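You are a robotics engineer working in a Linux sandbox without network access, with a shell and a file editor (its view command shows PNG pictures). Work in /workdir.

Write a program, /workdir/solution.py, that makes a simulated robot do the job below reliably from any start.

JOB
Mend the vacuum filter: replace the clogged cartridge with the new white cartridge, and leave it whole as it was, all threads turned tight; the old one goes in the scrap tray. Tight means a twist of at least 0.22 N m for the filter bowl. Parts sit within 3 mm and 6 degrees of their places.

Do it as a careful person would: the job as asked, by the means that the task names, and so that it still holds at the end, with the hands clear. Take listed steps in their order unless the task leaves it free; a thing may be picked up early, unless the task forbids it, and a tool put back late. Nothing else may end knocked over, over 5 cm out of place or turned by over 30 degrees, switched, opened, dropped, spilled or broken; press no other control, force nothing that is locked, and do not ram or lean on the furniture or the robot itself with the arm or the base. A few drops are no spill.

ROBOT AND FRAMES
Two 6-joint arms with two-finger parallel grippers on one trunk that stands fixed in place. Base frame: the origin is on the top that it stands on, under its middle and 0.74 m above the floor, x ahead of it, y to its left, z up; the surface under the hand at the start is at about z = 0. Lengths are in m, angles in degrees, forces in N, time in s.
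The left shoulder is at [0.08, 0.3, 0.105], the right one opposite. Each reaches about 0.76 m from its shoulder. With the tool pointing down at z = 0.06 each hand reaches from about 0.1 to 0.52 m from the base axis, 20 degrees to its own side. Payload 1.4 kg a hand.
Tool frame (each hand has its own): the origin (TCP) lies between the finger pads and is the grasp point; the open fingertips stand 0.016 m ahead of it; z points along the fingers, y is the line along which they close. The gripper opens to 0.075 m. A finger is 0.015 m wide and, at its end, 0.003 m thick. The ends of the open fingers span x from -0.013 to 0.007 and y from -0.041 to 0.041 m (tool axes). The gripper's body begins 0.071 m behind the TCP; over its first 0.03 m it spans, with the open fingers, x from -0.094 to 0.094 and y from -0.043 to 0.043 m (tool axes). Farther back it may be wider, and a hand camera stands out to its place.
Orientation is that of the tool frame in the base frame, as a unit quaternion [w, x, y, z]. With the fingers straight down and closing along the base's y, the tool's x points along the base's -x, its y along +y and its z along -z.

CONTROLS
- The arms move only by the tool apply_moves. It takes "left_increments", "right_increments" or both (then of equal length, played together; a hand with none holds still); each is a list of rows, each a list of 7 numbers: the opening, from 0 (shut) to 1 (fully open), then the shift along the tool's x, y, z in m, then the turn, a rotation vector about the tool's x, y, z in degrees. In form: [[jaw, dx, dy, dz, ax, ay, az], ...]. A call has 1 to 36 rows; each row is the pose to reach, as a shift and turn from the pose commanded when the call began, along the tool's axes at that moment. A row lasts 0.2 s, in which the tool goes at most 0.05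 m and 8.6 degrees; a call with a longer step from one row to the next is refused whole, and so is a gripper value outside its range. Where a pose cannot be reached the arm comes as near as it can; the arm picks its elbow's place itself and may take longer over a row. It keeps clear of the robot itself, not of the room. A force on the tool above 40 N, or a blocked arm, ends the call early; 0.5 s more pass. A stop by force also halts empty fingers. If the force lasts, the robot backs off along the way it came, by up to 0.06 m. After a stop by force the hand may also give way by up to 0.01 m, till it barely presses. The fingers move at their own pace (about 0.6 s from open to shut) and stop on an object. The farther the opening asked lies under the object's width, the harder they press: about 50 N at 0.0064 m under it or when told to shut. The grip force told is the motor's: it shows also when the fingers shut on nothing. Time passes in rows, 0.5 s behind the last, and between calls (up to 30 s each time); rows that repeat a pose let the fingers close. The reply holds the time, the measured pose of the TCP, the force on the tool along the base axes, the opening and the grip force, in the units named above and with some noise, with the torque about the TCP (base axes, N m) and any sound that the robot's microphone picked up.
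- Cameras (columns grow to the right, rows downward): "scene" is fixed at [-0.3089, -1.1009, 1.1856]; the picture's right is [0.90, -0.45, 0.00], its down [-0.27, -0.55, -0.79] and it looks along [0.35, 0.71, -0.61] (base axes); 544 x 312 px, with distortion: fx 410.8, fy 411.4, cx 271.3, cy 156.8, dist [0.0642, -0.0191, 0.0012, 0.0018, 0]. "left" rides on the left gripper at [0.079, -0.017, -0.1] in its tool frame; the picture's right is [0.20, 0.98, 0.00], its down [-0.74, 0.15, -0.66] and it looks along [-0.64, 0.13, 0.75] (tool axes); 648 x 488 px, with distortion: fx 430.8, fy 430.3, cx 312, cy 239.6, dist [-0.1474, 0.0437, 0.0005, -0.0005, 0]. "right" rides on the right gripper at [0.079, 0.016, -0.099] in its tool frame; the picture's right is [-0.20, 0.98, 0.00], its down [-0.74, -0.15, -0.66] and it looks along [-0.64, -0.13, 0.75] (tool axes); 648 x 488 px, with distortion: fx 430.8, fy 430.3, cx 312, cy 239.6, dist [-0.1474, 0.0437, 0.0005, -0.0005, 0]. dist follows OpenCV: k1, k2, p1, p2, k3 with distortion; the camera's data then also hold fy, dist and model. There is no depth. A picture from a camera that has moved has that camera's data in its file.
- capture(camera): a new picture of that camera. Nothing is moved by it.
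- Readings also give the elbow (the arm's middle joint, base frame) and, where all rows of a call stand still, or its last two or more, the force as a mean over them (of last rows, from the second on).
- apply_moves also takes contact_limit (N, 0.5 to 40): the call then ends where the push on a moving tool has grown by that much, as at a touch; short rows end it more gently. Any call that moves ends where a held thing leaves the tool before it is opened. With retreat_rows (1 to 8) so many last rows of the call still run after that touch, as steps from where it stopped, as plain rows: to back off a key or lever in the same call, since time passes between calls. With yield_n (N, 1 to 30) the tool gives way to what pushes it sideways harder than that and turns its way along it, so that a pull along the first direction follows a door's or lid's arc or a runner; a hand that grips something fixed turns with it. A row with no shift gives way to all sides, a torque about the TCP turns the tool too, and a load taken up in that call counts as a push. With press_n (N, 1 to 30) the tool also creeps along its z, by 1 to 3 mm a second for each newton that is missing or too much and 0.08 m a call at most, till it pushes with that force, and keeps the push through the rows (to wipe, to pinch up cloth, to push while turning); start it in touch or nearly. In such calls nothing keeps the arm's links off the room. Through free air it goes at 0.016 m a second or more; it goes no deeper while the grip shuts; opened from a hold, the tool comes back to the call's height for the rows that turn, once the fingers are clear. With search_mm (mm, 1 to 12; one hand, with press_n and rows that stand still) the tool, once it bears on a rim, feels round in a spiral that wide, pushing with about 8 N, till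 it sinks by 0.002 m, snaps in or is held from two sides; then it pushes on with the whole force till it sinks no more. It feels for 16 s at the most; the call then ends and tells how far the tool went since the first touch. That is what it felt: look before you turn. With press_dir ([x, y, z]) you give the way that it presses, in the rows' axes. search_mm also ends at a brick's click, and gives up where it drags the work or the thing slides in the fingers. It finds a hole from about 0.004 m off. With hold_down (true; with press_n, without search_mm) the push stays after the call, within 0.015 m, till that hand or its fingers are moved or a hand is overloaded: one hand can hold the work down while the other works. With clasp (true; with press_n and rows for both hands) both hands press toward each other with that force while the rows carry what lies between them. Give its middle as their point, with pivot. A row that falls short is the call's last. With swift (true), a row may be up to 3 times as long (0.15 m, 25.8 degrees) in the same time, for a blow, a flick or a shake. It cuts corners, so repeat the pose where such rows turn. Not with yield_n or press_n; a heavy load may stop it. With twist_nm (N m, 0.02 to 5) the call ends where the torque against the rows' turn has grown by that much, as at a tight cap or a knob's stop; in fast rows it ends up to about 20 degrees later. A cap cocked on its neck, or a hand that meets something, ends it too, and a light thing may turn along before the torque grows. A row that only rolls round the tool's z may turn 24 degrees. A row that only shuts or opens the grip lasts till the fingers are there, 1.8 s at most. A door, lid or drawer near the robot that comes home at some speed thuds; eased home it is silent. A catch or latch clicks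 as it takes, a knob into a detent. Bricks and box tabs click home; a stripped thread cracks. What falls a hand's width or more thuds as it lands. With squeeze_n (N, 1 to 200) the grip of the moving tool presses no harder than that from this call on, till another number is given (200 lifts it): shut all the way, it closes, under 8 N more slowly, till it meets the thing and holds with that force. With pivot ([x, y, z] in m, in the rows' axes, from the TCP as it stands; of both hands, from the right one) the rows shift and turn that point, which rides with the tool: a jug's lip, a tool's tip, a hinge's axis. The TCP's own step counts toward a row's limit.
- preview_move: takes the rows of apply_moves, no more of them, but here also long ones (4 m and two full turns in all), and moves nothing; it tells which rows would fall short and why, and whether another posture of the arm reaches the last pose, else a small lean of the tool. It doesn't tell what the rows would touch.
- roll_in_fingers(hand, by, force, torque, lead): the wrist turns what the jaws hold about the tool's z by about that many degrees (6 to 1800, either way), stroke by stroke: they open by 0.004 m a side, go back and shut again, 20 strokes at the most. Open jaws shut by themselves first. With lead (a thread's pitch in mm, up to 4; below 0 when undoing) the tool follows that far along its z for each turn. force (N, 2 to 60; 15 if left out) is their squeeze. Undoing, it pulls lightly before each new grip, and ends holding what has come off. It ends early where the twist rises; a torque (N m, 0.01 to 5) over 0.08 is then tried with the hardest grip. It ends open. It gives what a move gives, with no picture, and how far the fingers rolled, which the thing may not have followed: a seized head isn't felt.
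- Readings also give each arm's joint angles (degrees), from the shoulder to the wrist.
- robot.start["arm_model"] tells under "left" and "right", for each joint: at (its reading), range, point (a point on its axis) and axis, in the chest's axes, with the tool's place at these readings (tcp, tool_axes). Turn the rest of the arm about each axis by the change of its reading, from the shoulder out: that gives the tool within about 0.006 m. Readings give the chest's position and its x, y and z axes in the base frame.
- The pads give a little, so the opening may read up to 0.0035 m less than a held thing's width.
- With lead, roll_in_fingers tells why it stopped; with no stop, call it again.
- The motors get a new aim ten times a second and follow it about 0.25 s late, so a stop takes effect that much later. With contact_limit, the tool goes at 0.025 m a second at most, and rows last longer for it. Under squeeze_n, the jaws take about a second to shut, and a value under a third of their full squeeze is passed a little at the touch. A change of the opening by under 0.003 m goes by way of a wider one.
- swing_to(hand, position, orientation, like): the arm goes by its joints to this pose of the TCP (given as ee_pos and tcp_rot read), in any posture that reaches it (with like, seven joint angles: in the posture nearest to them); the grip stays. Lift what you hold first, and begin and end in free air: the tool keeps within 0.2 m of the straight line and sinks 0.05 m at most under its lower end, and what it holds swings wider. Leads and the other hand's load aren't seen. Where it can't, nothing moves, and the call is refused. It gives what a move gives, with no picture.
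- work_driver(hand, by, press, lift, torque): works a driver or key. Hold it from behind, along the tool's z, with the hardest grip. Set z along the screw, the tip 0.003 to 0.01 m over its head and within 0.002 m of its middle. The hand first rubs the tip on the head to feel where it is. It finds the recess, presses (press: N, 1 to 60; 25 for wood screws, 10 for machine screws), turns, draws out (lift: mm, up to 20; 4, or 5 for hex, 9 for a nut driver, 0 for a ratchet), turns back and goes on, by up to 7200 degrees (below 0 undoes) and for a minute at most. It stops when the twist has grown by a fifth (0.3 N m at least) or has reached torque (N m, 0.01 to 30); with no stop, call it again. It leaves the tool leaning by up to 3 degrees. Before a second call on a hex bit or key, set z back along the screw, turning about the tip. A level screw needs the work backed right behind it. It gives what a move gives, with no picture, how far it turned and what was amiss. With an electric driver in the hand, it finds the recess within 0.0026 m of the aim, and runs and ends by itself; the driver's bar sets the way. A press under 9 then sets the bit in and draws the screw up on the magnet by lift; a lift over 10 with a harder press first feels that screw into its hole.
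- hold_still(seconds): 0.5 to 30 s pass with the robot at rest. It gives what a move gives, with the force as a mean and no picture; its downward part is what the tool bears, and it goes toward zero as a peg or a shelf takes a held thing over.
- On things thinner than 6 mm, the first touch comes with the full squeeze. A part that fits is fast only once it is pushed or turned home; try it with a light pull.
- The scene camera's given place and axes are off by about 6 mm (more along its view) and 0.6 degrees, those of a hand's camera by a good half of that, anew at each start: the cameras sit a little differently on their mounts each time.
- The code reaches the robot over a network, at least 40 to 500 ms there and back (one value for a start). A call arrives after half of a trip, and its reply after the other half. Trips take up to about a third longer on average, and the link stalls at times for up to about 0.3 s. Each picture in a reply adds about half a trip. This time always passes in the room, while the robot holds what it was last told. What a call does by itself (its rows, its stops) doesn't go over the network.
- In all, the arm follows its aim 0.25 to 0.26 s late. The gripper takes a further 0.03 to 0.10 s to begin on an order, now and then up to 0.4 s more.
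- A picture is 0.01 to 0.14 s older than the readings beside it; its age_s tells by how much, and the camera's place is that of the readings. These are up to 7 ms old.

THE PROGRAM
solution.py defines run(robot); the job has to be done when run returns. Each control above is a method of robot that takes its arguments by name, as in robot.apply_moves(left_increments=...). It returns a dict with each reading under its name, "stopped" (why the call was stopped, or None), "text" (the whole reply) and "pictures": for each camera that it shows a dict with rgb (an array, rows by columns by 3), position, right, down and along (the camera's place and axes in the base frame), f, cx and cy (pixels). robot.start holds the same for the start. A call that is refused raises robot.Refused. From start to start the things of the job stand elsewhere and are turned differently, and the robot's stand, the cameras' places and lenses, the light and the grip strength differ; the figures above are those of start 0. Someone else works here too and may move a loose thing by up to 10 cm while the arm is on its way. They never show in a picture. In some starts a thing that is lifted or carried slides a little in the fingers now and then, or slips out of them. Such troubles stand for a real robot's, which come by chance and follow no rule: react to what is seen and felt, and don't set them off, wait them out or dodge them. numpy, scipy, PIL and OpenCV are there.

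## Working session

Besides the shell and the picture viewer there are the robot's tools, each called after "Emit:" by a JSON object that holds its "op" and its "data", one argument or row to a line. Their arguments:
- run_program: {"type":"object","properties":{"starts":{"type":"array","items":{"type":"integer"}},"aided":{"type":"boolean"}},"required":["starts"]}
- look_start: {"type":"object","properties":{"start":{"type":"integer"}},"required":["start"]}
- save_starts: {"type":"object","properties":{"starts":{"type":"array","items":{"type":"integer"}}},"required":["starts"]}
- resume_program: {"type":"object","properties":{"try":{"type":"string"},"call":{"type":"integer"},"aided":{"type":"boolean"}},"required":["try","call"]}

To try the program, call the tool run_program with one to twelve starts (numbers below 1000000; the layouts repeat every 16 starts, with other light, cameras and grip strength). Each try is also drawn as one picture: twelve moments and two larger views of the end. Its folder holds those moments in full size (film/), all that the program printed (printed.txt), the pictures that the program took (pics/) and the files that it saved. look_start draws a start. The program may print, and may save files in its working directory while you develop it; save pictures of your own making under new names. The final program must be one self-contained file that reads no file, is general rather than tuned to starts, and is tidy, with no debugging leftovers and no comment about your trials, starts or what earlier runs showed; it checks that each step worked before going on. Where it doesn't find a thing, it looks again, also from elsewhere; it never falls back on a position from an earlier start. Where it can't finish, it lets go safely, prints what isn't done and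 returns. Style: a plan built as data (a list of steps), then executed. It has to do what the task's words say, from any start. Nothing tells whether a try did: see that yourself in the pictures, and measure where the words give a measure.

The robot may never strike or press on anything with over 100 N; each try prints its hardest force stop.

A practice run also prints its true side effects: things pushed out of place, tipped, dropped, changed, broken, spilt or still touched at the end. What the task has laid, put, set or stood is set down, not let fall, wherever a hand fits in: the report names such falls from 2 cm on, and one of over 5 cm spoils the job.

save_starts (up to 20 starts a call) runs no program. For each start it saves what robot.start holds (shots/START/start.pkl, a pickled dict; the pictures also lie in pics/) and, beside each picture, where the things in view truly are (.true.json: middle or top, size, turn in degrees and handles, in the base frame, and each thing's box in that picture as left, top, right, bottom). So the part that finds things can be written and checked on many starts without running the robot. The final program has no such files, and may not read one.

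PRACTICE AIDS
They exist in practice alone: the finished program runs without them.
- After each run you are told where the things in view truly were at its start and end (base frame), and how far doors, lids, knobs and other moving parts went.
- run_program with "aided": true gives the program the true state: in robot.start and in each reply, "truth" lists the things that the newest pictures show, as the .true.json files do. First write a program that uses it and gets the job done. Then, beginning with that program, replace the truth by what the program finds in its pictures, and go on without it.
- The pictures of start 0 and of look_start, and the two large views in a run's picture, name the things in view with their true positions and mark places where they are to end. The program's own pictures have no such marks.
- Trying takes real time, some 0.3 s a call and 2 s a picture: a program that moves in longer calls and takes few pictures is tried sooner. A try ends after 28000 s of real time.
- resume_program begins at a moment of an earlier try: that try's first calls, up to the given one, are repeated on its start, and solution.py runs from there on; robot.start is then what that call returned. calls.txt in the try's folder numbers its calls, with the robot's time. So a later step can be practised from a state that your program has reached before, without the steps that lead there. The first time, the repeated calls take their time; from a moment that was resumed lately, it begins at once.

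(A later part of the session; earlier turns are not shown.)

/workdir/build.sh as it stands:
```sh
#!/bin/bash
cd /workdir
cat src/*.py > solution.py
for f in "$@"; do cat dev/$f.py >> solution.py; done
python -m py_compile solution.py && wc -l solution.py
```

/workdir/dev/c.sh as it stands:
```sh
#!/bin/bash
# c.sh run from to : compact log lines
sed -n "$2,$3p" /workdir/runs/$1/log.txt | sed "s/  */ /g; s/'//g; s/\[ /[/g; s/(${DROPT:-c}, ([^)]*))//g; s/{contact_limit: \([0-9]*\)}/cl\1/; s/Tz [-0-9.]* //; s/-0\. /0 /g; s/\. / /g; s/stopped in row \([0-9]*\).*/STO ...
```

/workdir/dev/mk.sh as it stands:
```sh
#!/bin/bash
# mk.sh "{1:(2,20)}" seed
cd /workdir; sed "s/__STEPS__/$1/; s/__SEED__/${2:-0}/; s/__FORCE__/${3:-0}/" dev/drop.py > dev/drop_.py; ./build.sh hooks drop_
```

```bash
cd /workdir && dev/mk.sh "{1:(3,30),3:(3,25)}" 0 0
```

```text
1395 solution.py
```

Emit:
{"op": "run_program", "data": {
  "starts": [52,48,26,27,54,23],
  "aided": true
}}

```text
start 52: the program ran to its end; ended at 541 s after 297 calls; force stops 0; side effects: none; picture: runs/047_start52/film.png
truly, at the start (base frame, m): white cartridge middle [0.393, 0.065, 0.024], turned -118.0 degrees; filter bowl middle [0.32, 0.1, 0.074], turned -90.0 degrees; clogged cartridge middle [0.32, 0.1, 0.076], turned -90.0 degrees; scrap tray top [0.321, 0.272, 0.004], turned -102.0 degrees; scrap tray middle [0.321, 0.272, 0.018], turned -102.0 degrees; red cap middle [0.31, 0.395, 0.008], turned -180.0 degrees; blue plug middle [0.37, 0.454, 0.008], turned -90.0 degrees; leaflet middle [0.561, 0.133, 0.133], turned -84.0 degrees; suction cup pack middle [0.18, -0.26, 0.018], turned -80.0 degrees; blue plug middle [0.37, 0.542, 0.008], turned -90.0 degrees; blue lead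 middle [0.254, 0.498, 0.003]; black plug middle [0.37, 0.59, 0.008], turned -90.0 degrees; black lead middle [0.254, 0.634, 0.003]; black plug middle [0.37, 0.678, 0.008], turned -90.0 degrees
truly, at the end (base frame, m): white cartridge middle [0.32, 0.1, 0.076], turned -82.0 degrees; filter bowl middle [0.32, 0.1, 0.074], turned -86.0 degrees; clogged cartridge middle [0.32, 0.272, 0.028], turned -51.0 degrees; scrap tray top [0.321, 0.272, 0.004], turned -102.0 degrees; scrap tray middle [0.321, 0.272, 0.018], turned -102.0 degrees; suction cup pack middle [0.18, -0.26, 0.018], turned -80.0 degrees; leaflet middle [0.561, 0.133, 0.133], turned -84.0 degrees; blue plug middle [0.37, 0.454, 0.008], turned -90.0 degrees; blue lead middle [0.254, 0.498, 0.003]
['PRACTICE DROP bowl [287.7  82.4 113.6]', 'the bowl has slipped out of the fingers', 'PRACTICE DROP white cartridge [390.9  54.6 127.8]', 'the white cartridge has slipped out of the fingers', 'the white cartridge is no longer where it was', 'The filter is mended.'] leant 0

start 48: the program ran to its end; ended at 664 s after 319 calls; force stops 0; side effects: none; picture: runs/047_start48/film.png
truly, at the start (base frame, m): white cartridge middle [0.2, 0.012, 0.024], turned -123.0 degrees; filter bowl middle [0.32, 0.1, 0.074], turned -90.0 degrees; clogged cartridge middle [0.32, 0.1, 0.076], turned -90.0 degrees; scrap tray top [0.263, 0.241, 0.004], turned -85.0 degrees; red cap middle [0.31, 0.395, 0.008], turned -180.0 degrees; scrap tray middle [0.263, 0.241, 0.018], turned -85.0 degrees; blue plug middle [0.37, 0.454, 0.008], turned -90.0 degrees; leaflet middle [0.58, 0.092, 0.133], turned -86.0 degrees; blue plug middle [0.37, 0.542, 0.008], turned -90.0 degrees; blue lead middle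 [0.254, 0.498, 0.003]; black plug middle [0.37, 0.59, 0.008], turned -90.0 degrees; black lead middle [0.254, 0.634, 0.003]; black plug middle [0.37, 0.678, 0.008], turned -90.0 degrees
truly, at the end (base frame, m): white cartridge middle [0.32, 0.1, 0.076], turned -4.0 degrees; filter bowl middle [0.32, 0.1, 0.074], turned 74.0 degrees; clogged cartridge middle [0.262, 0.241, 0.028], turned -69.0 degrees; scrap tray top [0.263, 0.241, 0.004], turned -85.0 degrees; scrap tray middle [0.263, 0.241, 0.018], turned -85.0 degrees; leaflet middle [0.58, 0.092, 0.133], turned -86.0 degrees; red cap middle [0.31, 0.395, 0.008], turned -180.0 degrees; blue plug middle [0.37, 0.454, 0.008], turned -90.0 degrees; blue lead middle [0.254, 0.498, 0.003]; blue plug middle [0.37, 0.542, 0.008], turned -90.0 degrees
['PRACTICE DROP bowl [283.8  92.1 114.3]', 'the bowl has slipped out of the fingers', 'the bowl does not go over the cartridge', 'The filter is mended.'] leant 0

start 26: the program ran to its end; ended at 589 s after 276 calls; force stops 0; side effects: none; picture: runs/047_start26/film.png
truly, at the start (base frame, m): white cartridge middle [0.344, -0.152, 0.024], turned -100.0 degrees; filter bowl middle [0.32, 0.1, 0.074], turned -90.0 degrees; clogged cartridge middle [0.32, 0.1, 0.076], turned -90.0 degrees; scrap tray top [0.289, 0.266, 0.004], turned -77.0 degrees; scrap tray middle [0.289, 0.266, 0.018], turned -77.0 degrees; red cap middle [0.31, 0.395, 0.008], turned -180.0 degrees; blue plug middle [0.37, 0.454, 0.008], turned -90.0 degrees; leaflet middle [0.522, 0.066, 0.133], turned -96.0 degrees; blue plug middle [0.37, 0.542, 0.008], turned -90.0 degrees; blue lead middle [0.254, 0.498, 0.003]; black plug middle [0.37, 0.59, 0.008],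 turned -90.0 degrees; black lead middle [0.254, 0.634, 0.003]; black plug middle [0.37, 0.678, 0.008], turned -90.0 degrees
truly, at the end (base frame, m): white cartridge middle [0.32, 0.1, 0.076], turned -22.0 degrees; filter bowl middle [0.32, 0.1, 0.074], turned 30.0 degrees; clogged cartridge middle [0.289, 0.265, 0.028], turned -61.0 degrees; scrap tray top [0.289, 0.266, 0.004], turned -77.0 degrees; scrap tray middle [0.289, 0.266, 0.018], turned -77.0 degrees; leaflet middle [0.522, 0.066, 0.133], turned -96.0 degrees; red cap middle [0.31, 0.395, 0.008], turned -180.0 degrees; blue plug middle [0.37, 0.454, 0.008], turned -90.0 degrees; blue lead middle [0.254, 0.498, 0.003]
['PRACTICE DROP bowl [252.5  77.7 116.3]', 'the bowl has slipped out of the fingers', 'PRACTICE DROP white cartridge [187.9   6.4 125.8]', 'the white cartridge has slipped out of the fingers', 'The filter is mended.'] leant 0

start 27: the program ran to its end; ended at 618 s after 283 calls; force stops 0; side effects: none; picture: runs/047_start27/film.png
truly, at the start (base frame, m): white cartridge middle [0.303, -0.183, 0.024], turned -167.0 degrees; filter bowl middle [0.32, 0.1, 0.074], turned -90.0 degrees; clogged cartridge middle [0.32, 0.1, 0.076], turned -90.0 degrees; scrap tray top [0.374, 0.28, 0.004], turned -108.0 degrees; scrap tray middle [0.374, 0.28, 0.018], turned -108.0 degrees; red cap middle [0.31, 0.395, 0.008], turned -180.0 degrees; blue plug middle [0.37, 0.454, 0.008], turned -90.0 degrees; leaflet middle [0.599, 0.168, 0.133], turned -94.0 degrees; suction cup pack middle [0.18, -0.26, 0.018], turned -80.0 degrees; blue plug middle [0.37, 0.542, 0.008], turned -90.0 degrees; blue lead middle [0.254, 0.498, 0.003]; black plug middle [0.37, 0.59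, 0.008], turned -90.0 degrees; black lead middle [0.254, 0.634, 0.003]
truly, at the end (base frame, m): white cartridge middle [0.32, 0.1, 0.076], turned -102.0 degrees; filter bowl middle [0.32, 0.1, 0.074], turned -27.0 degrees; clogged cartridge middle [0.374, 0.281, 0.028], turned -55.0 degrees; scrap tray top [0.374, 0.28, 0.004], turned -108.0 degrees; scrap tray middle [0.374, 0.28, 0.018], turned -108.0 degrees; leaflet middle [0.599, 0.168, 0.133], turned -94.0 degrees; blue plug middle [0.37, 0.454, 0.008], turned -90.0 degrees; blue lead middle [0.254, 0.498, 0.003]; blue plug middle [0.37, 0.542, 0.008], turned -90.0 degrees
['PRACTICE DROP bowl [174.1  56.4 120.8]', 'the bowl has slipped out of the fingers', 'PRACTICE DROP white cartridge [ 304.1 -184.8   62.4]', 'the white cartridge has slipped out of the fingers', 'the bowl is no longer where it was', 'The filter is mended.'] leant 0

start 54: the program ran to its end; ended at 516 s after 272 calls; force stops 0; side effects: none; picture: runs/047_start54/film.png
truly, at the start (base frame, m): white cartridge middle [0.426, 0.01, 0.024], turned 121.0 degrees; filter bowl middle [0.32, 0.2, 0.074], turned -90.0 degrees; clogged cartridge middle [0.32, 0.2, 0.076], turned -90.0 degrees; scrap tray top [0.266, 0.339, 0.004], turned -100.0 degrees; scrap tray middle [0.266, 0.339, 0.018], turned -100.0 degrees; leaflet middle [0.593, 0.27, 0.133], turned -92.0 degrees; red cap middle [0.31, 0.495, 0.008], turned -180.0 degrees; suction cup pack middle [0.18, -0.16, 0.018], turned -80.0 degrees; blue plug middle [0.37, 0.554, 0.008], turned -90.0 degrees; blue lead middle [0.254, 0.598, 0.003]; label feeder middle [0.396, -0.735, 0.038], turned -90.0 degrees
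truly, at the end (base frame, m): white cartridge middle [0.32, 0.2, 0.076], turned -4.0 degrees; filter bowl middle [0.32, 0.2, 0.074], turned -30.0 degrees; clogged cartridge middle [0.267, 0.34, 0.028], turned -59.0 degrees; scrap tray top [0.266, 0.339, 0.004], turned -100.0 degrees; scrap tray middle [0.266, 0.339, 0.018], turned -100.0 degrees; suction cup pack middle [0.18, -0.16, 0.018], turned -80.0 degrees; leaflet middle [0.593, 0.27, 0.133], turned -92.0 degrees; red cap middle [0.31, 0.495, 0.008], turned -180.0 degrees; blue plug middle [0.37, 0.554, 0.008], turned -90.0 degrees; blue lead middle [0.254, 0.598, 0.003]
['PRACTICE DROP white cartridge [427.   10.6  66.1]', 'the white cartridge has slipped out of the fingers', 'The filter is mended.'] leant 0

start 23: the program ran to its end; ended at 651 s after 341 calls; force stops 0; side effects: none; picture: runs/047_start23/film.png
truly, at the start (base frame, m): white cartridge middle [0.131, -0.069, 0.024], turned 1.0 degrees; filter bowl middle [0.32, 0.1, 0.074], turned -90.0 degrees; clogged cartridge middle [0.32, 0.1, 0.076], turned -90.0 degrees; scrap tray top [0.258, 0.231, 0.004], turned -116.0 degrees; red cap middle [0.31, 0.395, 0.008], turned -180.0 degrees; scrap tray middle [0.258, 0.231, 0.018], turned -116.0 degrees; blue plug middle [0.37, 0.454, 0.008], turned -90.0 degrees; suction cup pack middle [0.18, -0.26, 0.018], turned -80.0 degrees; leaflet middle [0.601, 0.132, 0.133], turned -93.0 degrees; blue plug middle [0.37, 0.542, 0.008], turned -90.0 degrees; blue lead middle [0.254, 0.498, 0.003]; black lead middle [0.254, 0.634, 0.003]
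truly, at the end (base frame, m): white cartridge middle [0.32, 0.1, 0.076], turned -74.0 degrees; filter bowl middle [0.32, 0.1, 0.074], turned 178.0 degrees; clogged cartridge middle [0.258, 0.232, 0.028], turned -68.0 degrees; scrap tray top [0.258, 0.231, 0.004], turned -116.0 degrees; scrap tray middle [0.258, 0.231, 0.018], turned -116.0 degrees; suction cup pack middle [0.18, -0.259, 0.018], turned -81.0 degrees; red cap middle [0.31, 0.395, 0.008], turned -180.0 degrees; leaflet middle [0.601, 0.132, 0.133], turned -93.0 degrees; blue plug middle [0.37, 0.454, 0.008], turned -90.0 degrees; blue lead middle [0.254, 0.498, 0.003]
['PRACTICE DROP white cartridge [126.9 -80.4 122.6]', 'the white cartridge has slipped out of the fingers', 'something is in the way of the fingers beside the white cart', 'something is in the way of the fingers beside the white cart', 'The filter is mended.'] leant 0
```

```bash
cd /workdir && n=$(grep -n "does not go over" runs/047_start48/log.txt | cut -d: -f1); W=170 dev/c.sh 047_start48 $((n-32)) $((n+12)); echo; for r in 52 27; do n=$(grep -n "no longer" runs/047_start$r/log.txt | cut -d: -f1); W=190 dev/c.sh 047_start$r $((n-9)) $((n+8)); echo; done
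```

```text
 #201 look l tool [176.9 -58.2 38.2] (w, ([320, 100, 76], -1.0, 0)) (b, ([162, -74, 34], -100.0, 0)) 
 level -> [175.5 -59.6 0 ] yaw -152.5 slant [-0.8 -2.9] lift -3.3 roll -80 last fit 0.78 222
 #202 l t410 1r j0.96 [-1.9 0.7 2.9] [0.1 0.3 0.3] cl12 p [176.1 -61.1 37.9] F [0.1, 0.7, 0.9] w72.1 q4 66 q6 -74 
 #203 look l tool [175.3 -59.1 34.6] (w, ([320, 100, 76], -1.0, 0)) (b, ([162, -74, 34], -100.0, 0)) 
 level -> [173.5 -60.1 0 ] yaw -152.5 slant [-0.8 -2.9] lift -3.3 roll -80 last fit 0.76 223
 #204 l t412 1r j0.96 [-2 0 -1.5] [-0.2 0 0 ] cl12 p [173.9 -62.7 39 ] F [-1.0, 4.3, -0.3] w72.1 q4 67 q6 -74 
 #205 look l tool [173.7 -60.8 35.8] (w, ([320, 100, 76], -1.0, 0)) (b, ([162, -74, 34], -100.0, 0)) 
 level -> [174.1 -59.9 0 ] yaw -152.5 slant [-0.8 -2.9] lift -3.5 roll -80 last fit 0.76 222
 #206 l t414 1r j0.00 [0 0 0.] [0 0 -0.] {squeeze_n: 30} p [174.5 -61.8 38.8] F [-0.7, -0.5, 0.9] w51.2 q4 67 q6 -74 
 #207 l t416 5r j0.00 [1.1 -1.7 -39.9] [0 0 -0.] p [174.4 -62.6 77.5] F [0.8, -0.6, -1.1] w51.2 q4 75 q6 -74 
 load bowl [0.4 0 35.3] [-0.1 -0.1 -0.2] fit 0.93 299 foot [174.2 -60.4 38.8]
 #208 look l tool [173.7 -60.8 74.2] (w, ([320, 100, 76], -1.0, 0)) (b, ([162, -75, 73], -100.0, 0)) 
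 #209 l t419 6r j0.00 [2 -4.2 -80.8] [-5.1 -1 0 ] p [172.5 -62 158.6] F [-1.6, 5.7, -3.8] w51.2 q4 86 q6 -74 
 #210 l t423 18r j0.00 [212.2 -85.1 4.6] [2.4 3.8 -116.8] p [319.5 80.9 153.6] F [-4.9, -7.6, 2.4] w50.9 q4 84 q6 2 
 #211 l t425 2r j0.00 [13.8 26.1 -1 ] [-7.6 3.4 1.6] p [319.8 82.5 152.1] F [-2.5, -12.6, 5.9] w50.9 q4 83 q6 2 
 #212 l t426 2r j0.00 [13.1 24.5 -2.3] [-7.2 4.3 1.5] p [320.2 83.4 151.1] F [-0.1, -16.1, 7.4] w50.9 q4 82 q6 2 
 #213 l t427 2r j0.00 [12.8 23.4 -3.1] [-7 4.4 1.5] p [320.4 84.1 150 ] F [-7.7, -13.0, 5.5] w50.9 q4 82 q6 2 
 load bowl [4.4 0.5 56.9] [1.1 4.3 -0.2] fit 0.51 146 foot [318.6 75.6 90.4]
 #214 look l tool [320.9 82.4 147 ] (w, ([321, 102, 78], 2.0, 7)) (b, ([310, 66, 129], 18.0, 10)) 
 level -> [328.4 114.1 0 ] yaw -1.2 slant [-1.5 -3.5] lift 0.8 roll 5 last fit 0.99 150
 #215 l t430 10r j0.00 [11.7 27 -17.9] [-9.1 1.7 0.6] cl12 p [321 84.8 150.3] F [-3.0, -17.9, 4.8] w50.9 q4 81 q6 2 
 load bowl [5.1 0 56.8] [-0.1 1.6 -0.2] fit 0.85 240 foot [318.8 75.6 94.8]
 #216 look l tool [321.2 83.3 151.2] (w, ([321, 102, 78], 2.0, 8)) (b, ([310, 67, 129], 18.0, 10)) 
 level -> [329.1 114.3 0 ] yaw -1.0 slant [-1.7 -3.5] lift 1.0 roll 5 last fit 1.00 150
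 #217 l t432 10r j0.00 [10.4 28.8 -15.6] [-7.5 2.1 0.7] cl12 p [321.5 85.4 150.2] F [-3.3, -19.5, 5.6] w50.9 q4 81 q6 2 
 load bowl [5 0 56.9] [-0.1 1.5 -0.2] fit 0.84 238 foot [320 76.1 95.1]
 #218 look l tool [322 84 151.6] (w, ([321, 102, 79], 2.0, 9)) (b, ([310, 67, 129], 18.0, 10)) 
 level -> [329.6 114.4 0 ] yaw -1.0 slant [-1.8 -3.6] lift 1.0 roll 5 last fit 0.98 150
 #219 l t434 10r j0.00 [10.3 28.3 -14.5] [-7.4 2.5 0.6] cl12 p [322.3 86.1 150.7] F [-3.3, -20.5, 3.4] w50.9 q4 80 q6 2 
 #220 l t436 12r j0.00 [10.1 31.5 25.2] [-7 7 0.5] cl10 p [323.7 77.6 149.9] F [1.0, -2.8, 1.1] w50.9 q4 79 q6 4 STOP5
 #221 l t438 13r j0.00 [15.4 38.9 21.5] [-9.3 8.1 1.8] cl10 p [329 73 138.4] F [-1.1, 0.0, -2.2] w50.9 q4 78 q6 4 STOP9
 #222 l t441 13r j0.00 [20.9 38.4 9.4] [-9.6 7.4 2 ] cl10 p [331.2 72.1 134.5] F [-1.1, -0.2, -1.3] w50.9 q4 77 q6 4 STOP8
set the bowl on its thread: the bowl does not go over the cartridge
 #223 l t442 2r j0.00 [-1.7 -2.8 -19.1] [-9.8 2.5 0.5] p [332.7 71 153.5] F [-4.8, 3.9, -4.3] w50.9 q4 86 q6 7 
 #224 l t445 10r j0.00 [124.4 -78.7 -9.2] [-0.4 5.6 28.9] p [183.8 75.8 155 ] F [0.6, -3.1, 0.9] w50.9 q4 87 q6 1 
 load bowl [5.6 0.1 56.7] [-0.2 1.9 -0.2] fit 0.99 279 foot [180.3 80.8 99.2]
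 #225 look l tool [183.3 74.6 155.8] (w, ([320, 100, 76], -4.0, 0)) (b, ([171, 66, 130], -8.0, 4)) 
 #227 l t449 8r j0.00 [-106.7 -71.6 -10.6] [0.1 -9.6 11.1] p [170.4 -50.2 153.9] F [-1.4, 5.1, -2.6] w50.9 q4 86 q6 1 
 #228 l t453 14r j0.00 [1.6 -0.5 48.1] [0.3 6.1 0 ] cl12 p [173.8 -52.8 106.1] F [-0.3, -0.2, -0.2] w50.9 q4 83 q6 0 
 hover [170 -50 0.] [-72.3 372.1 107.1 0.1 -2.1 -0.2]
 load bowl [5.7 0.1 56.7] [-0.2 1.9 -0.2] fit 0.98 279 foot [171.6 -49.8 50.3]
 #229 look l tool [172.6 -53.4 107.2] (w, ([320, 100, 76], -4.0, 0)) (b, ([159, -63, 79], -19.0, 2)) 
 #230 l t456 9r j0.00 [-0.7 -2.3 31.3] [0.1 0.1 -0.1] cl12 p [171.6 -52.8 73.9] F [0.8, -1.1, 0.6] w50.9 q4 76 q6 0 
 #231 l t458 9r j0.00 [-0.1 -0.2 29.1] [0.3 0.1 -0.2] cl9 p [172.2 -51.2 61.9] F [-1.3, 4.4, -0.5] w50.9 q4 73 q6 0 STOP7
 #232 l t460 1r j0.96 [0 0 0.] [0 0 0.] p [171.9 -52 60.8] F [1.0, -2.4, 0.0] w71.9 q4 73 q6 0 

 best_grasp left s1 most 0.45 None
 best_grasp right s1 most 0.45 None
 best_grasp left s-1 most 0.45 None
 best_grasp right s-1 most 0.45 None
 best_grasp left s0 most 1.00 cost 0.53 place [-35.7 398.2 30 0 0 -20 ]
 #143 l t271 1r j0.72 [0 0 -0.] [0 0 -0.] p [352.2 85.3 157.5] F [-2.1, 1.2, -1.5] w53.8 q4 80 q6 1 
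 #144 l t272 4r j0.72 [-37 4.3 6.4] [-0.1 0.2 19.1] p [383.1 67.6 157.4] F [0.5, 0.5, 0.0] w53.8 q4 85 q6 -17 
 #145 l t277 20r j0.72 [7.3 -6.4 75.1] [2 5.8 0 ] cl12 p [385.4 65.3 82 ] F [-2.4, 2.6, -0.7] w53.8 q4 76 q6 -17 
 #146 look l tool [383 67.3 80.5] (w, ([425, 102, 24], -120.0, 0)) (b, ([79, 24, 27], -74.0, 91)) 
fit the white cartridge: the white cartridge is no longer where it was
 #147 l t279 5r j0.72 [-1.3 4.8 -74.6] [-2 -5.9 0 ] p [384.8 65.5 155.9] F [-6.0, 4.9, -3.4] w53.8 q4 86 q6 -17 
 #148 l t280 1r j1.00 [0 0 0.] [0 0 -0.] p [384.4 66.2 155.6] F [3.5, -3.2, 1.0] w75.1 q4 85 q6 -17 
 #149 l t282 7r j1.00 [92 -47.2 -16.3] [1.1 5.4 -17.1] p [292.6 115.9 156.1] F [-1.0, 0.6, -0.9] w75.1 q4 82 q6 1 
 #150 look l tool [289.5 116.8 154.4] (w, ([425, 102, 24], -120.0, 0)) (b, ([79, 24, 27], -74.0, 91)) 
 level -> [318 93.7 0 ] yaw -1.0 slant [-3 2.3] lift -1.7 roll -0 last fit 0.99 233
 match_on_filter (bowl, None)
 match_on_filter (clogg, None)
 match_on_filter (white, None)

 STEP set the bowl on its thread
 #188 l t398 9r j0.72 [81.1 -104.3 -3.8] [0.2 0.4 26.7] p [163 89.6 157.7] F [1.9, -4.2, 1.5] w54.0 q4 82 q6 -0 
 #189 look l tool [160.3 89.4 156 ] (w, ([320, 100, 76], -102.0, 0)) (b, ([176, 62, 34], -158.0, 0)) 
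 found bowl h0 [174.6 53.8 2 ] [-0.9 -0.1 0 ] 0.94 130
 best_grasp left s0 most 0.45 cost 0.11 place [-65 271.6 36 0 0 60 ]
 #191 l t401 1r j0.96 [0 0 0.] [0 0 0.] p [162.8 90.4 157.3] F [-0.3, -0.8, 0.6] w71.7 q4 82 q6 -0 
 #192 l t404 10r j0.96 [-36.4 -2.9 0.8] [0.1 0 -59.5] p [174.9 56.3 156.4] F [-0.1, -0.3, 1.4] w71.7 q4 82 q6 52 
 #193 l t408 15r j0.96 [-0.4 0.6 54.6] [-0.1 0.1 -0.3] cl12 p [175.9 56.2 102.5] F [-0.5, -0.9, 1.2] w71.7 q4 70 q6 52 
 #194 look l tool [174.6 53.7 100.5] (w, ([320, 100, 76], -102.0, 0)) (b, ([227, 111, 34], -158.0, 0)) 
set the bowl on its thread: the bowl is no longer where it was
 #195 l t410 4r j0.96 [-0.5 -0.5 -54.5] [0 0.1 0 ] p [176 55.4 156.9] F [0.7, -0.8, 0.6] w71.7 q4 82 q6 52 
 #196 l t411 1r j1.00 [0 0 0.] [0 0 -0.] p [176.2 55.1 156.9] F [0.8, -0.6, -0.1] w74.9 q4 82 q6 52 
 #197 l t414 8r j1.00 [-108.2 77.1 0.1] [-0.4 0 33.1] p [289.6 125 157 ] F [-3.0, 1.3, -1.5] w74.9 q4 84 q6 -0 
 #198 look l tool [287.9 123.3 155.4] (w, ([320, 100, 76], -102.0, 0)) (b, ([227, 111, 34], -158.0, 0)) 
 level -> [319.7 95.3 0 ] yaw -1.6 slant [-0.1 0.6] lift -1.7 roll 0 last fit 0.97 225
 match_on_filter (bowl, None)
 match_on_filter (clogg, None)
 match_on_filter (white, 0.71 80 z51.5)
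```

```bash
cd /workdir && python - <<'E'
import glob,re
n=0
for f in sorted(glob.glob('runs/*/log.txt')):
    last=None
    for i,l in enumerate(open(f)):
        if 'squeeze_n' in l: last=None; n+=1
        m=re.match(r'\s+load (\w+)\s+\[([^\]]*)\] \[([^\]]*)\] fit ([\d.]+)',l)
        if m:
            g=[float(v) for v in m[2].split()]; t=[float(v) for v in m[3].split()]
            if last and last[0]==m[1] and (abs(g[2]-last[1][2])>4 or abs(g[0]-last[1][0])>4): print(f.split('/')[1],i,m[1],last[1],last[2],'->',g,t,m[4])
            last=(m[1],g,t)
print(n)
E
```

```text
013_start24 239 white [1.7, 0.1, 34.7] [-0.1, -0.8, -0.2] -> [1.5, 0.1, 39.6] [-0.1, -2.0, -0.2] 0.77
013_start25 185 bowl [-0.1, 0.0, 35.2] [-0.2, -0.0, -0.3] -> [-0.4, -0.1, 44.5] [0.1, -0.2, -0.3] 0.84
014_start44 201 bowl [0.7, 0.1, 35.6] [-0.3, -0.1, -0.1] -> [0.2, 0.0, 40.8] [-0.1, -1.0, -0.1] 0.85
014_start51 127 bowl [2.3, -0.0, 48.0] [-0.1, -1.4, 0.0] -> [2.3, 0.0, 52.7] [-0.1, -2.1, 0.0] 0.95
018_start2 145 clogg [-1.1, -0.0, 25.4] [0.6, -0.4, -179.8] -> [-2.9, -0.0, 31.7] [8.6, 0.0, -179.6] 0.65
018_start2 265 bowl [0.7, 0.2, 36.0] [-0.4, -0.5, -0.3] -> [1.0, 0.1, 44.6] [-0.1, -4.1, -0.3] 0.73
018_start3 233 white [11.5, 0.1, 23.9] [68.5, 0.2, 166.4] -> [-18.1, 0.0, 28.3] [69.0, -0.0, -166.2] 0.75
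018_start6 181 white [9.9, -0.0, 23.9] [68.8, 0.5, 166.3] -> [-19.6, 0.1, 28.0] [68.9, -0.8, -166.2] 0.72
021_start0 603 bowl [0.7, -0.6, 27.3] [1.1, -0.2, -0.1] -> [2.3, -0.7, 31.7] [1.1, 0.5, -0.1] 0.86
022_start12 402 bowl [-13.0, -0.2, 25.8] [-0.4, -44.8, -0.1] -> [30.1, -0.3, 30.6] [-0.3, 45.3, -0.4] 0.77
022_start14 222 bowl [-11.7, -0.5, 26.3] [0.8, -44.7, 0.3] -> [32.0, -0.2, 31.0] [0.3, 45.1, 0.8] 0.81
022_start14 286 bowl [34.7, -0.3, 30.3] [0.4, 46.7, 0.8] -> [35.6, -0.4, 34.9] [0.7, 44.6, 0.6] 0.72
022_start5 230 bowl [-24.4, -0.2, 25.1] [-0.6, -44.9, -0.5] -> [13.5, -0.3, 27.2] [0.2, 48.1, -0.9] 0.54
022_start5 347 bowl [-13.9, -0.3, 26.0] [0.4, -45.7, -0.0] -> [29.2, -0.2, 31.5] [0.1, 44.4, 0.3] 0.80
022_start5 364 bowl [29.1, -0.2, 31.8] [0.0, 44.2, 0.3] -> [33.1, -0.6, 26.7] [0.6, 50.4, 0.1] 0.78
023_start1 213 bowl [-10.2, -0.1, 24.8] [-0.5, -42.8, -1.1] -> [31.7, -0.8, 29.4] [0.0, 48.8, -0.9] 0.55
023_start12 355 bowl [-11.0, -0.3, 26.0] [-0.1, -43.0, 0.0] -> [32.2, -0.4, 29.5] [0.1, 47.3, -0.1] 0.80
023_start14 331 bowl [-23.9, 0.1, 27.9] [-0.6, -43.5, -0.2] -> [18.5, -0.2, 22.0] [-0.3, 45.5, -0.6] 0.52
023_start14 376 bowl [-10.1, -0.2, 26.0] [-0.2, -42.1, -0.0] -> [23.8, -0.3, 43.6] [0.5, 39.3, -0.4] 0.69
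023_start14 409 bowl [0.7, -0.2, 34.9] [0.3, 0.2, -0.1] -> [2.6, 0.1, 40.6] [-0.3, 0.8, -0.1] 0.84
023_start5 224 bowl [-22.7, -0.2, 26.5] [-0.6, -41.7, -0.2] -> [19.9, -0.6, 19.2] [-0.3, 47.9, -0.5] 0.53
023_start5 406 bowl [-12.1, -0.7, 27.5] [0.7, -41.5, 0.7] -> [31.3, -0.2, 29.8] [0.4, 47.8, 0.8] 0.78
023_start9 115 clogg [1.2, 0.0, 29.9] [-0.2, -0.1, 0.0] -> [2.0, -0.0, 34.0] [-0.2, -0.2, 0.0] 0.61
023_start9 263 bowl [-11.3, 0.1, 28.4] [-0.3, -42.9, 0.1] -> [31.7, -0.1, 32.5] [-0.2, 46.3, -0.2] 0.78
025_start8 106 clogg [0.5, 0.1, 29.6] [-0.0, -0.1, -0.0] -> [1.5, 0.2, 34.8] [-0.2, -0.2, -0.0] 0.71
025_start8 109 clogg [1.5, 0.2, 34.8] [-0.2, -0.2, -0.0] -> [0.7, 0.2, 42.4] [-0.2, -2.5, 0.0] 0.55
041_start25 309 white [-1.8, 0.0, 29.3] [-0.1, -0.2, 0.1] -> [0.4, -0.1, 52.8] [-0.1, 0.2, 0.1] 0.35
041_start25 349 white [-1.3, 0.0, 30.2] [-0.0, -0.2, -0.1] -> [-1.8, 0.1, 40.5] [-0.2, -2.3, -0.1] 0.54
041_start44 286 bowl [-8.7, 0.2, 23.8] [-0.0, -41.7, -0.9] -> [34.8, -0.2, 28.3] [0.1, 48.6, -0.4] 0.80
041_start55 409 bowl [-0.8, -0.0, 35.8] [-0.1, 0.0, -0.1] -> [-0.8, 0.3, 41.7] [-0.5, -0.1, -0.1] 0.84
041_start55 998 bowl [-0.1, 0.1, 34.9] [-0.2, -0.2, -0.2] -> [-1.6, 0.2, 39.1] [-0.3, -2.7, -0.2] 0.78
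041_start55 1031 bowl [-0.5, 0.1, 35.6] [-0.1, -0.2, 0.1] -> [-2.4, 0.2, 39.9] [-0.2, -3.8, 0.1] 0.79
041_start55 1255 bowl [0.1, -0.1, 35.0] [0.0, -0.1, -0.3] -> [-0.2, 0.1, 44.3] [-0.0, -0.9, -0.3] 0.80
041_start55 1293 bowl [-0.1, 0.1, 34.8] [-0.3, -0.2, 0.0] -> [-2.3, 0.2, 39.5] [-0.2, -4.1, 0.1] 0.81
045_start47 202 white [-4.2, -0.0, 27.7] [0.2, -38.8, 0.6] -> [25.5, 0.4, 29.1] [-0.5, 51.1, 0.7] 0.57
045_start50 225 white [-6.1, -0.2, 26.7] [-0.1, -41.7, -0.0] -> [23.8, -0.2, 29.3] [-0.3, 48.3, -0.0] 0.60
045_start50 301 bowl [-35.8, -0.5, 35.3] [0.4, -46.6, 0.1] -> [7.7, -0.2, 31.1] [0.2, 44.0, 0.4] 0.50
045_start50 450 bowl [-0.6, -0.2, 33.1] [-0.4, -36.2, 0.2] -> [42.7, -0.3, 31.5] [-0.2, 53.6, -0.3] 0.72
045_start53 210 white [0.1, 0.0, 29.9] [0.4, -0.1, -180.0] -> [1.5, -0.3, 51.0] [2.9, -0.6, -179.9] 0.34
045_start53 214 white [1.5, -0.3, 51.0] [2.9, -0.6, -179.9] -> [-0.3, -0.1, 56.1] [1.6, 0.3, -179.9] 0.58
045_start55 189 white [-5.3, -0.2, 26.6] [-0.3, -39.6, 0.2] -> [24.7, -0.4, 28.2] [0.5, 50.6, -0.5] 0.62
045_start55 344 bowl [-36.4, 0.1, 34.4] [0.1, -46.8, 0.2] -> [6.0, 0.2, 30.2] [-0.1, 41.1, 0.3] 0.62
045_start55 395 bowl [1.5, 0.3, 33.1] [-0.3, -36.5, -0.4] -> [45.4, -0.4, 31.8] [0.0, 53.4, -0.5] 0.77
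045_start55 441 bowl [-0.2, 0.3, 34.1] [-0.5, -0.1, -0.2] -> [-1.1, 0.1, 38.2] [-0.3, -0.3, -0.2] 0.66
046_start48 211 white [-6.2, -0.2, 29.9] [-0.1, -40.8, 0.3] -> [23.6, -0.0, 32.3] [-0.1, 49.2, 0.1] 0.66
046_start49 153 clogg [-0.1, 0.0, 26.1] [-0.3, 0.0, -89.9] -> [-0.4, -1.4, 21.6] [0.0, 0.6, -89.9] 0.35
046_start51 211 bowl [0.7, 0.0, 35.3] [-0.1, -0.6, 0.1] -> [0.4, -0.0, 40.4] [-0.0, -1.6, 0.1] 0.81
047_start23 295 white [-3.3, -0.3, 29.3] [-0.2, -39.0, -0.2] -> [26.7, -0.6, 30.6] [0.6, 51.2, -0.6] 0.54
047_start26 206 white [-4.9, 0.1, 27.3] [-0.0, -41.0, -0.1] -> [25.0, 0.2, 29.5] [-0.2, 49.1, 0.0] 0.51
047_start48 237 bowl [1.4, 0.2, 32.1] [-0.1, -35.6, 0.4] -> [44.4, 0.1, 30.5] [-0.2, 53.9, 0.2] 0.72
047_start48 282 bowl [0.4, 0.0, 35.3] [-0.1, -0.1, -0.2] -> [4.4, 0.5, 56.9] [1.1, 4.3, -0.2] 0.51
047_start52 245 white [0.4, 0.2, 30.1] [-0.1, 0.1, 0.1] -> [2.1, 0.2, 34.5] [-0.3, -0.5, 0.1] 0.58
047_start52 289 bowl [0.9, -0.1, 33.9] [-0.1, -36.2, -0.4] -> [44.6, -0.3, 32.0] [0.0, 53.5, -0.2] 0.75
1408
```

```bash
cd /workdir && W=170 dev/c.sh 041_start25 302 330; echo; W=170 dev/c.sh 045_start53 204 226
```

```text
fit the white cartridge: the white cartridge does not go on
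 #202 l t295 4r j0.00 [1.7 0.4 -41.8] [0 0 -0.] p [270.5 155.7 155.2] F [-2.6, 2.0, -2.4] w33.9 q4 85 q6 0 
 #203 l t297 8r j0.00 [29.3 -116.8 -0.5] [-1.1 -0.3 27.3] p [180 75.9 157.3] F [0.8, -1.9, 0.5] w33.9 q4 85 q6 0 
 load white [-1.8 0 29.3] [-0.1 -0.2 0.1] fit 0.28 49 foot [183.6 74.1 127.1]
 #204 look l tool [182.9 75.8 156.4] (w, ([175, 66, 118], 132.0, 1)) (b, ([165, 29, 34], -167.0, 0)) 
 #206 l t300 8r j0.00 [-107.1 63.4 -2.4] [-1.4 -5.7 10.1] p [287.7 12.6 154.8] F [-3.9, 6.6, -4.1] w33.9 q4 87 q6 -18 
 #207 l t304 20r j0.00 [4.6 -2 74.5] [2.1 5.9 0.1] cl12 p [287.5 12.7 80.5] F [-1.4, 0.9, 0.5] w33.9 q4 78 q6 -18 
 hover [290 10 0.] [-51.5 368.5 79.6 0.2 0.4 -20.1]
 load white [0.4 -0.1 52.8] [-0.1 0.2 0.1] fit 0.35 63 foot [289.6 13.2 27.2]
 #208 look l tool [290.1 12.3 79.9] (w, ([284, 4, 41], 122.0, 1)) (b, ([165, 29, 34], -167.0, 0)) 
 #209 l t305 1r j0.00 [-2.8 -0.5 8.9] [0 -0.8 -0.1] p [287.8 10.8 71.3] F [1.1, -1.3, 1.4] w33.9 q4 75 q6 -18 
 #210 l t307 8r j0.00 [-1.1 1 27.8] [0.2 -0.2 -0.2] cl9 p [287.7 11.1 63.8] F [-2.3, 4.6, -1.7] w33.9 q4 74 q6 -18 STOP5
 #211 l t309 1r j0.72 [0 0 0.] [0 0 0.] p [288.2 11.5 64 ] F [0.5, 0.4, -0.1] w53.9 q4 74 q6 -18 
 #212 l t310 1r j0.72 [0.7 -0.1 -16.8] [0 0 -0.] p [287.9 11 79.2] F [-1.5, 2.1, -2.3] w53.9 q4 77 q6 -18 
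 #213 l t311 5r j0.72 [2.7 -0.7 -76.4] [-2.2 -5.4 0 ] p [288.2 10.5 156.3] F [-1.8, 3.4, -3.0] w53.9 q4 87 q6 -18 
 #214 l t312 1r j1.00 [0 0 0.] [0 0 -0.] p [288.9 10.8 156.6] F [2.3, -2.1, 2.0] w74.7 q4 87 q6 -18 
 #215 l t315 11r j1.00 [173.9 7 -9.6] [0.7 6.3 -37.7] p [240.3 178 155.3] F [1.7, -1.3, 1.4] w74.7 q4 84 q6 1 
 #216 look l tool [242.5 178.6 154.7] (w, ([285, 3, 24], 122.0, 0)) (b, ([165, 29, 34], -167.0, 0)) 
 level -> [275.2 157.2 0 ] yaw 2.1 slant [-0.4 -2.6] lift -1.5 roll -0 last fit 0.99 241
 match_on_filter (bowl, None)
 match_on_filter (clogg, None)
 match_on_filter (white, None)
 #217 l t318 8r j1.00 [-79.3 -95.5 -5.2] [0.5 -5.8 17.7] p [251.8 54.6 157.3] F [-4.0, 3.4, -3.7] w74.7 q4 82 q6 1 
 #218 look l tool [254.2 54.4 155.7] (w, ([285, 3, 24], 122.0, 0)) (b, ([165, 29, 34], -167.0, 0)) 
 found white h0 [292.9 9.3 0.4] [-0.8 0.1 0 ] 0.93 90
 best_grasp left lean 0 most 0.45 cost 0.03 place [-51.3 372.5 30 0 0 -20 ]
 #220 l t320 1r j0.72 [0 0 0.] [0 0 0.] p [252.1 54.5 157.5] F [-0.1, 0.3, 0.7] w55.0 q4 82 q6 1 
 #221 l t322 4r j0.72 [-58.6 3.1 4.8] [-0.2 -0.9 20 ] p [290.5 10.8 156.2] F [-3.6, 4.9, -3.2] w54.1 q4 86 q6 -18 
 #222 l t326 20r j0.72 [4.9 -1.6 74.5] [2.2 6.7 -0.1] cl12 p [291.3 10.3 82.4] F [-1.0, 0.8, 0.7] w54.1 q4 78 q6 -18 

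 #147 l t257 10r j0.00 [4 0.1 32.7] [0.1 0.1 0.1] cl9 p [315.9 135.8 109.1] F [-3.4, 2.5, 7.2] w34.2 q4 67 q6 -0 STOP3
 #148 l t258 10r j0.00 [4.6 -0.3 33.5] [0.2 0 0 ] cl9 p [316.1 135.7 109.5] F [1.9, -2.1, 4.6] w34.1 q4 68 q6 -0 STOP3
 #149 l t259 10r j0.00 [4.6 -0.3 33.9] [0.2 -0.4 0.1] cl9 p [316.1 135.7 109.5] F [-1.9, 1.9, -2.2] w34.1 q4 68 q6 -0 STOP3
 load white [0.1 0 29.9] [0.4 -0.1 -180 ] fit 0.25 45 foot [310.9 139.1 80.4]
 #150 look l tool [311.4 138.7 110.3] (w, ([320, 150, 76], -78.0, 0)) (b, ([72, -48, 27], 162.0, 91)) 
 level -> [310.5 139 0 ] yaw 0.4 slant [0.7 6.9] lift -1.4 roll -0 last fit 0.98 253
 #151 l t261 2r j0.00 [0.1 -0.2 -5.8] [0 -1 -0.] p [315 135.3 114.2] F [1.5, -0.7, 0.1] w34.1 q4 68 q6 -0 
 load white [1.5 -0.3 51 ] [2.9 -0.6 -179.9] fit 0.34 59 foot [308.6 139.1 61.9]
 #152 look l tool [310.4 138.3 112.9] (w, ([320, 150, 80], -78.0, 0)) (b, ([72, -48, 27], 162.0, 91)) 
 level -> [309.9 138.4 0 ] yaw 0.3 slant [0.7 7 ] lift -2.0 roll 0 last fit 0.99 248
 #153 l t263 6r j0.00 [-4.6 0.2 -17.1] [0.2 1.2 0 ] cl12 p [317.4 134.9 132.2] F [4.3, -4.0, 1.1] w34.1 q4 74 q6 -1 
 load white [-0.3 -0.1 56.1] [1.6 0.3 -179.9] fit 0.58 99 foot [310.9 138.1 74 ]
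 #154 look l tool [312.6 137.9 130.1] (w, ([320, 149, 99], -78.0, 1)) (b, ([72, -48, 27], 162.0, 91)) 
 level -> [311 139 -0.] yaw 0.4 slant [0.7 6.9] lift -1.5 roll -0 last fit 0.98 236
 #155 l t265 1r j0.00 [1.1 0 -2.7] [-0.8 -0.8 0 ] cl12 p [315.7 134.7 135.3] F [4.7, -2.9, 1.7] w34.1 q4 74 q6 -0 
 load white [-0.4 -0.2 56.2] [1.7 0.4 -179.9] fit 0.57 97 foot [309.7 138.8 77.2]
 #156 look l tool [310.3 138.5 133.4] (w, ([319, 151, 101], -78.0, 0)) (b, ([72, -48, 27], 162.0, 91)) 
 level -> [310.2 138 0 ] yaw 0.2 slant [0.6 7 ] lift -1.7 roll 0 last fit 0.98 236
 #157 l t266 1r j0.00 [-0.7 -0.5 1.1] [-0.3 -0.1 0.1] cl12 p [314.8 134.8 134.7] F [-0.4, 0.7, -1.2] w34.1 q4 74 q6 -0 
 load white [-0.4 -0.2 56.2] [1.7 0.4 -179.9] fit 0.57 96 foot [309.3 138.2 76.9]
 #158 look l tool [310.1 137.9 133 ] (w, ([319, 150, 101], -78.0, 0)) (b, ([72, -48, 27], 162.0, 91)) 
 level -> [310.2 137.8 0 ] yaw 0.2 slant [0.6 6.9] lift -1.6 roll 0 last fit 0.99 238
 #159 l t268 1r j0.00 [-0.6 -0.2 2.1] [-0.3 -0.1 0.1] cl12 p [315.8 134.2 132.9] F [-0.8, 1.0, -0.3] w34.1 q4 73 q6 -0 
```

```bash
cd /workdir && for r in 041_start25 045_start53; do echo $r; grep -nE "load white|PRACTICE|squeeze_n|^[a-z]" runs/$r/log.txt | awk -F: '$1>150 && $1<312' | sed 's/  */ /g' | cut -c1-130 | head -40; done
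```

```text
041_start25
151:PRACTICE DROP white cartridge [376.5 173.3 32.8]
155: load white [-1.8 0. 29.3] [-0.1 -0.2 0.1] fit 0.10 18 foot [377.8 174.5 33.6]
160: load white [-1.8 0. 29.3] [-0.1 -0.2 0.1] fit 0.12 23 foot [274. 156.1 92.9]
164: load white [-1.8 0. 29.3] [-0.1 -0.2 0.1] fit 0.10 21 foot [274. 156.4 84.4]
168: load white [-1.8 0. 29.3] [-0.1 -0.2 0.1] fit 0.10 21 foot [274.2 156.4 84.4]
172: load white [-1.8 0. 29.3] [-0.1 -0.2 0.1] fit 0.11 23 foot [273.8 156.1 84.2]
179: load white [-1.8 0. 29.3] [-0.1 -0.2 0.1] fit 0.11 22 foot [274.1 156.4 84.4]
183: load white [-1.8 0. 29.3] [-0.1 -0.2 0.1] fit 0.11 23 foot [274.1 156.4 84.2]
187: load white [-1.8 0. 29.3] [-0.1 -0.2 0.1] fit 0.12 25 foot [274. 156.1 84.2]
191: load white [-1.8 0. 29.3] [-0.1 -0.2 0.1] fit 0.11 22 foot [274.3 156.4 84. ]
195: load white [-1.8 0. 29.3] [-0.1 -0.2 0.1] fit 0.11 22 foot [273.8 155.9 84.1]
202: load white [-1.8 0. 29.3] [-0.1 -0.2 0.1] fit 0.12 25 foot [273.9 156.1 84. ]
206: load white [-1.8 0. 29.3] [-0.1 -0.2 0.1] fit 0.12 24 foot [273.6 155.8 83.7]
210: load white [-1.8 0. 29.3] [-0.1 -0.2 0.1] fit 0.11 23 foot [273.5 155.5 84. ]
214: load white [-1.8 0. 29.3] [-0.1 -0.2 0.1] fit 0.11 23 foot [273.8 155.9 84. ]
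218: load white [-1.8 0. 29.3] [-0.1 -0.2 0.1] fit 0.11 22 foot [273.6 155.4 84. ]
226: load white [-1.8 0. 29.3] [-0.1 -0.2 0.1] fit 0.11 23 foot [273.7 155.9 84.1]
230: load white [-1.8 0. 29.3] [-0.1 -0.2 0.1] fit 0.11 22 foot [273.7 155.8 84. ]
234: load white [-1.8 0. 29.3] [-0.1 -0.2 0.1] fit 0.11 22 foot [273.7 155.7 83.7]
238: load white [-1.8 0. 29.3] [-0.1 -0.2 0.1] fit 0.11 23 foot [273.3 155.4 83.7]
242: load white [-1.8 0. 29.3] [-0.1 -0.2 0.1] fit 0.11 23 foot [273.4 155.5 83.8]
250: load white [-1.8 0. 29.3] [-0.1 -0.2 0.1] fit 0.11 23 foot [273.6 155.8 84. ]
254: load white [-1.8 0. 29.3] [-0.1 -0.2 0.1] fit 0.12 24 foot [273.6 155.5 83.8]
258: load white [-1.8 0. 29.3] [-0.1 -0.2 0.1] fit 0.11 24 foot [273.9 155.5 83.6]
262: load white [-1.8 0. 29.3] [-0.1 -0.2 0.1] fit 0.11 23 foot [274. 155.5 83.6]
266: load white [-1.8 0. 29.3] [-0.1 -0.2 0.1] fit 0.11 22 foot [273.5 155.4 83.4]
274: load white [-1.8 0. 29.3] [-0.1 -0.2 0.1] fit 0.11 23 foot [273.7 156.1 83.5]
278: load white [-1.8 0. 29.3] [-0.1 -0.2 0.1] fit 0.12 25 foot [273.7 155.3 83.8]
282: load white [-1.8 0. 29.3] [-0.1 -0.2 0.1] fit 0.13 27 foot [273.8 155.9 83.6]
286: load white [-1.8 0. 29.3] [-0.1 -0.2 0.1] fit 0.10 21 foot [273.3 155.6 83.6]
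290: load white [-1.8 0. 29.3] [-0.1 -0.2 0.1] fit 0.11 22 foot [273.4 155.6 83.6]
298: load white [-1.8 0. 29.3] [-0.1 -0.2 0.1] fit 0.12 24 foot [273.8 155.7 83.6]
302:fit the white cartridge: the white cartridge does not go on
305: load white [-1.8 0. 29.3] [-0.1 -0.2 0.1] fit 0.28 49 foot [183.6 74.1 127.1]
310: load white [ 0.4 -0.1 52.8] [-0.1 0.2 0.1] fit 0.35 63 foot [289.6 13.2 27.2]
045_start53
152: #115 l t222 1r j0.00 [0. 0. 0.] [-0. 0. -0.] {'squeeze_n': 30} p [217.9 215.8 35.4] F [-1.5, 0.0, 0.4] Tz 0.0 w34.5 q4 52 q6 
154:PRACTICE DROP white cartridge [214.1 211.8 32.6]
158: load white [ 0.1 0. 29.9] [ 0.4 -0.1 -180. ] fit 0.15 27 foot [215.3 212.4 32.9]
166: load white [ 0.1 0. 29.9] [ 0.4 -0.1 -180. ] fit 0.11 20 foot [310.7 137.6 91.7]
170: load white [ 0.1 0. 29.9] [ 0.4 -0.1 -180. ] fit 0.09 19 foot [311.9 137.9 83.8]
174: load white [ 0.1 0. 29.9] [ 0.4 -0.1 -180. ] fit 0.10 20 foot [312.4 138.1 84. ]
178: load white [ 0.1 0. 29.9] [ 0.4 -0.1 -180. ] fit 0.10 21 foot [312.2 137.9 83.1]
185: load white [ 0.1 0. 29.9] [ 0.4 -0.1 -180. ] fit 0.09 19 foot [312.4 138. 82.9]
189: load white [ 0.1 0. 29.9] [ 0.4 -0.1 -180. ] fit 0.09 19 foot [311.9 137.9 83.6]
193: load white [ 0.1 0. 29.9] [ 0.4 -0.1 -180. ] fit 0.09 19 foot [312. 138.3 82.5]
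197: load white [ 0.1 0. 29.9] [ 0.4 -0.1 -180. ] fit 0.15 26 foot [311.2 137.8 79.9]
201: load white [ 0.1 0. 29.9] [ 0.4 -0.1 -180. ] fit 0.22 40 foot [310.8 138.6 78. ]
207: load white [ 0.1 0. 29.9] [ 0.4 -0.1 -180. ] fit 0.25 45 foot [310.9 139.1 80.4]
211: load white [ 1.5 -0.3 51. ] [ 2.9 -0.6 -179.9] fit 0.34 59 foot [308.6 139.1 61.9]
215: load white [-0.3 -0.1 56.1] [ 1.6 0.3 -179.9] fit 0.58 99 foot [310.9 138.1 74. ]
219: load white [-0.4 -0.2 56.2] [ 1.7 0.4 -179.9] fit 0.57 97 foot [309.7 138.8 77.2]
223: load white [-0.4 -0.2 56.2] [ 1.7 0.4 -179.9] fit 0.57 96 foot [309.3 138.2 76.9]
229: load white [-0.8 -0.1 56.4] [ 2.1 0.4 -179.9] fit 0.53 89 foot [310.9 137.7 52.1]
285:set the bowl on its thread: the bowl is out of reach
```

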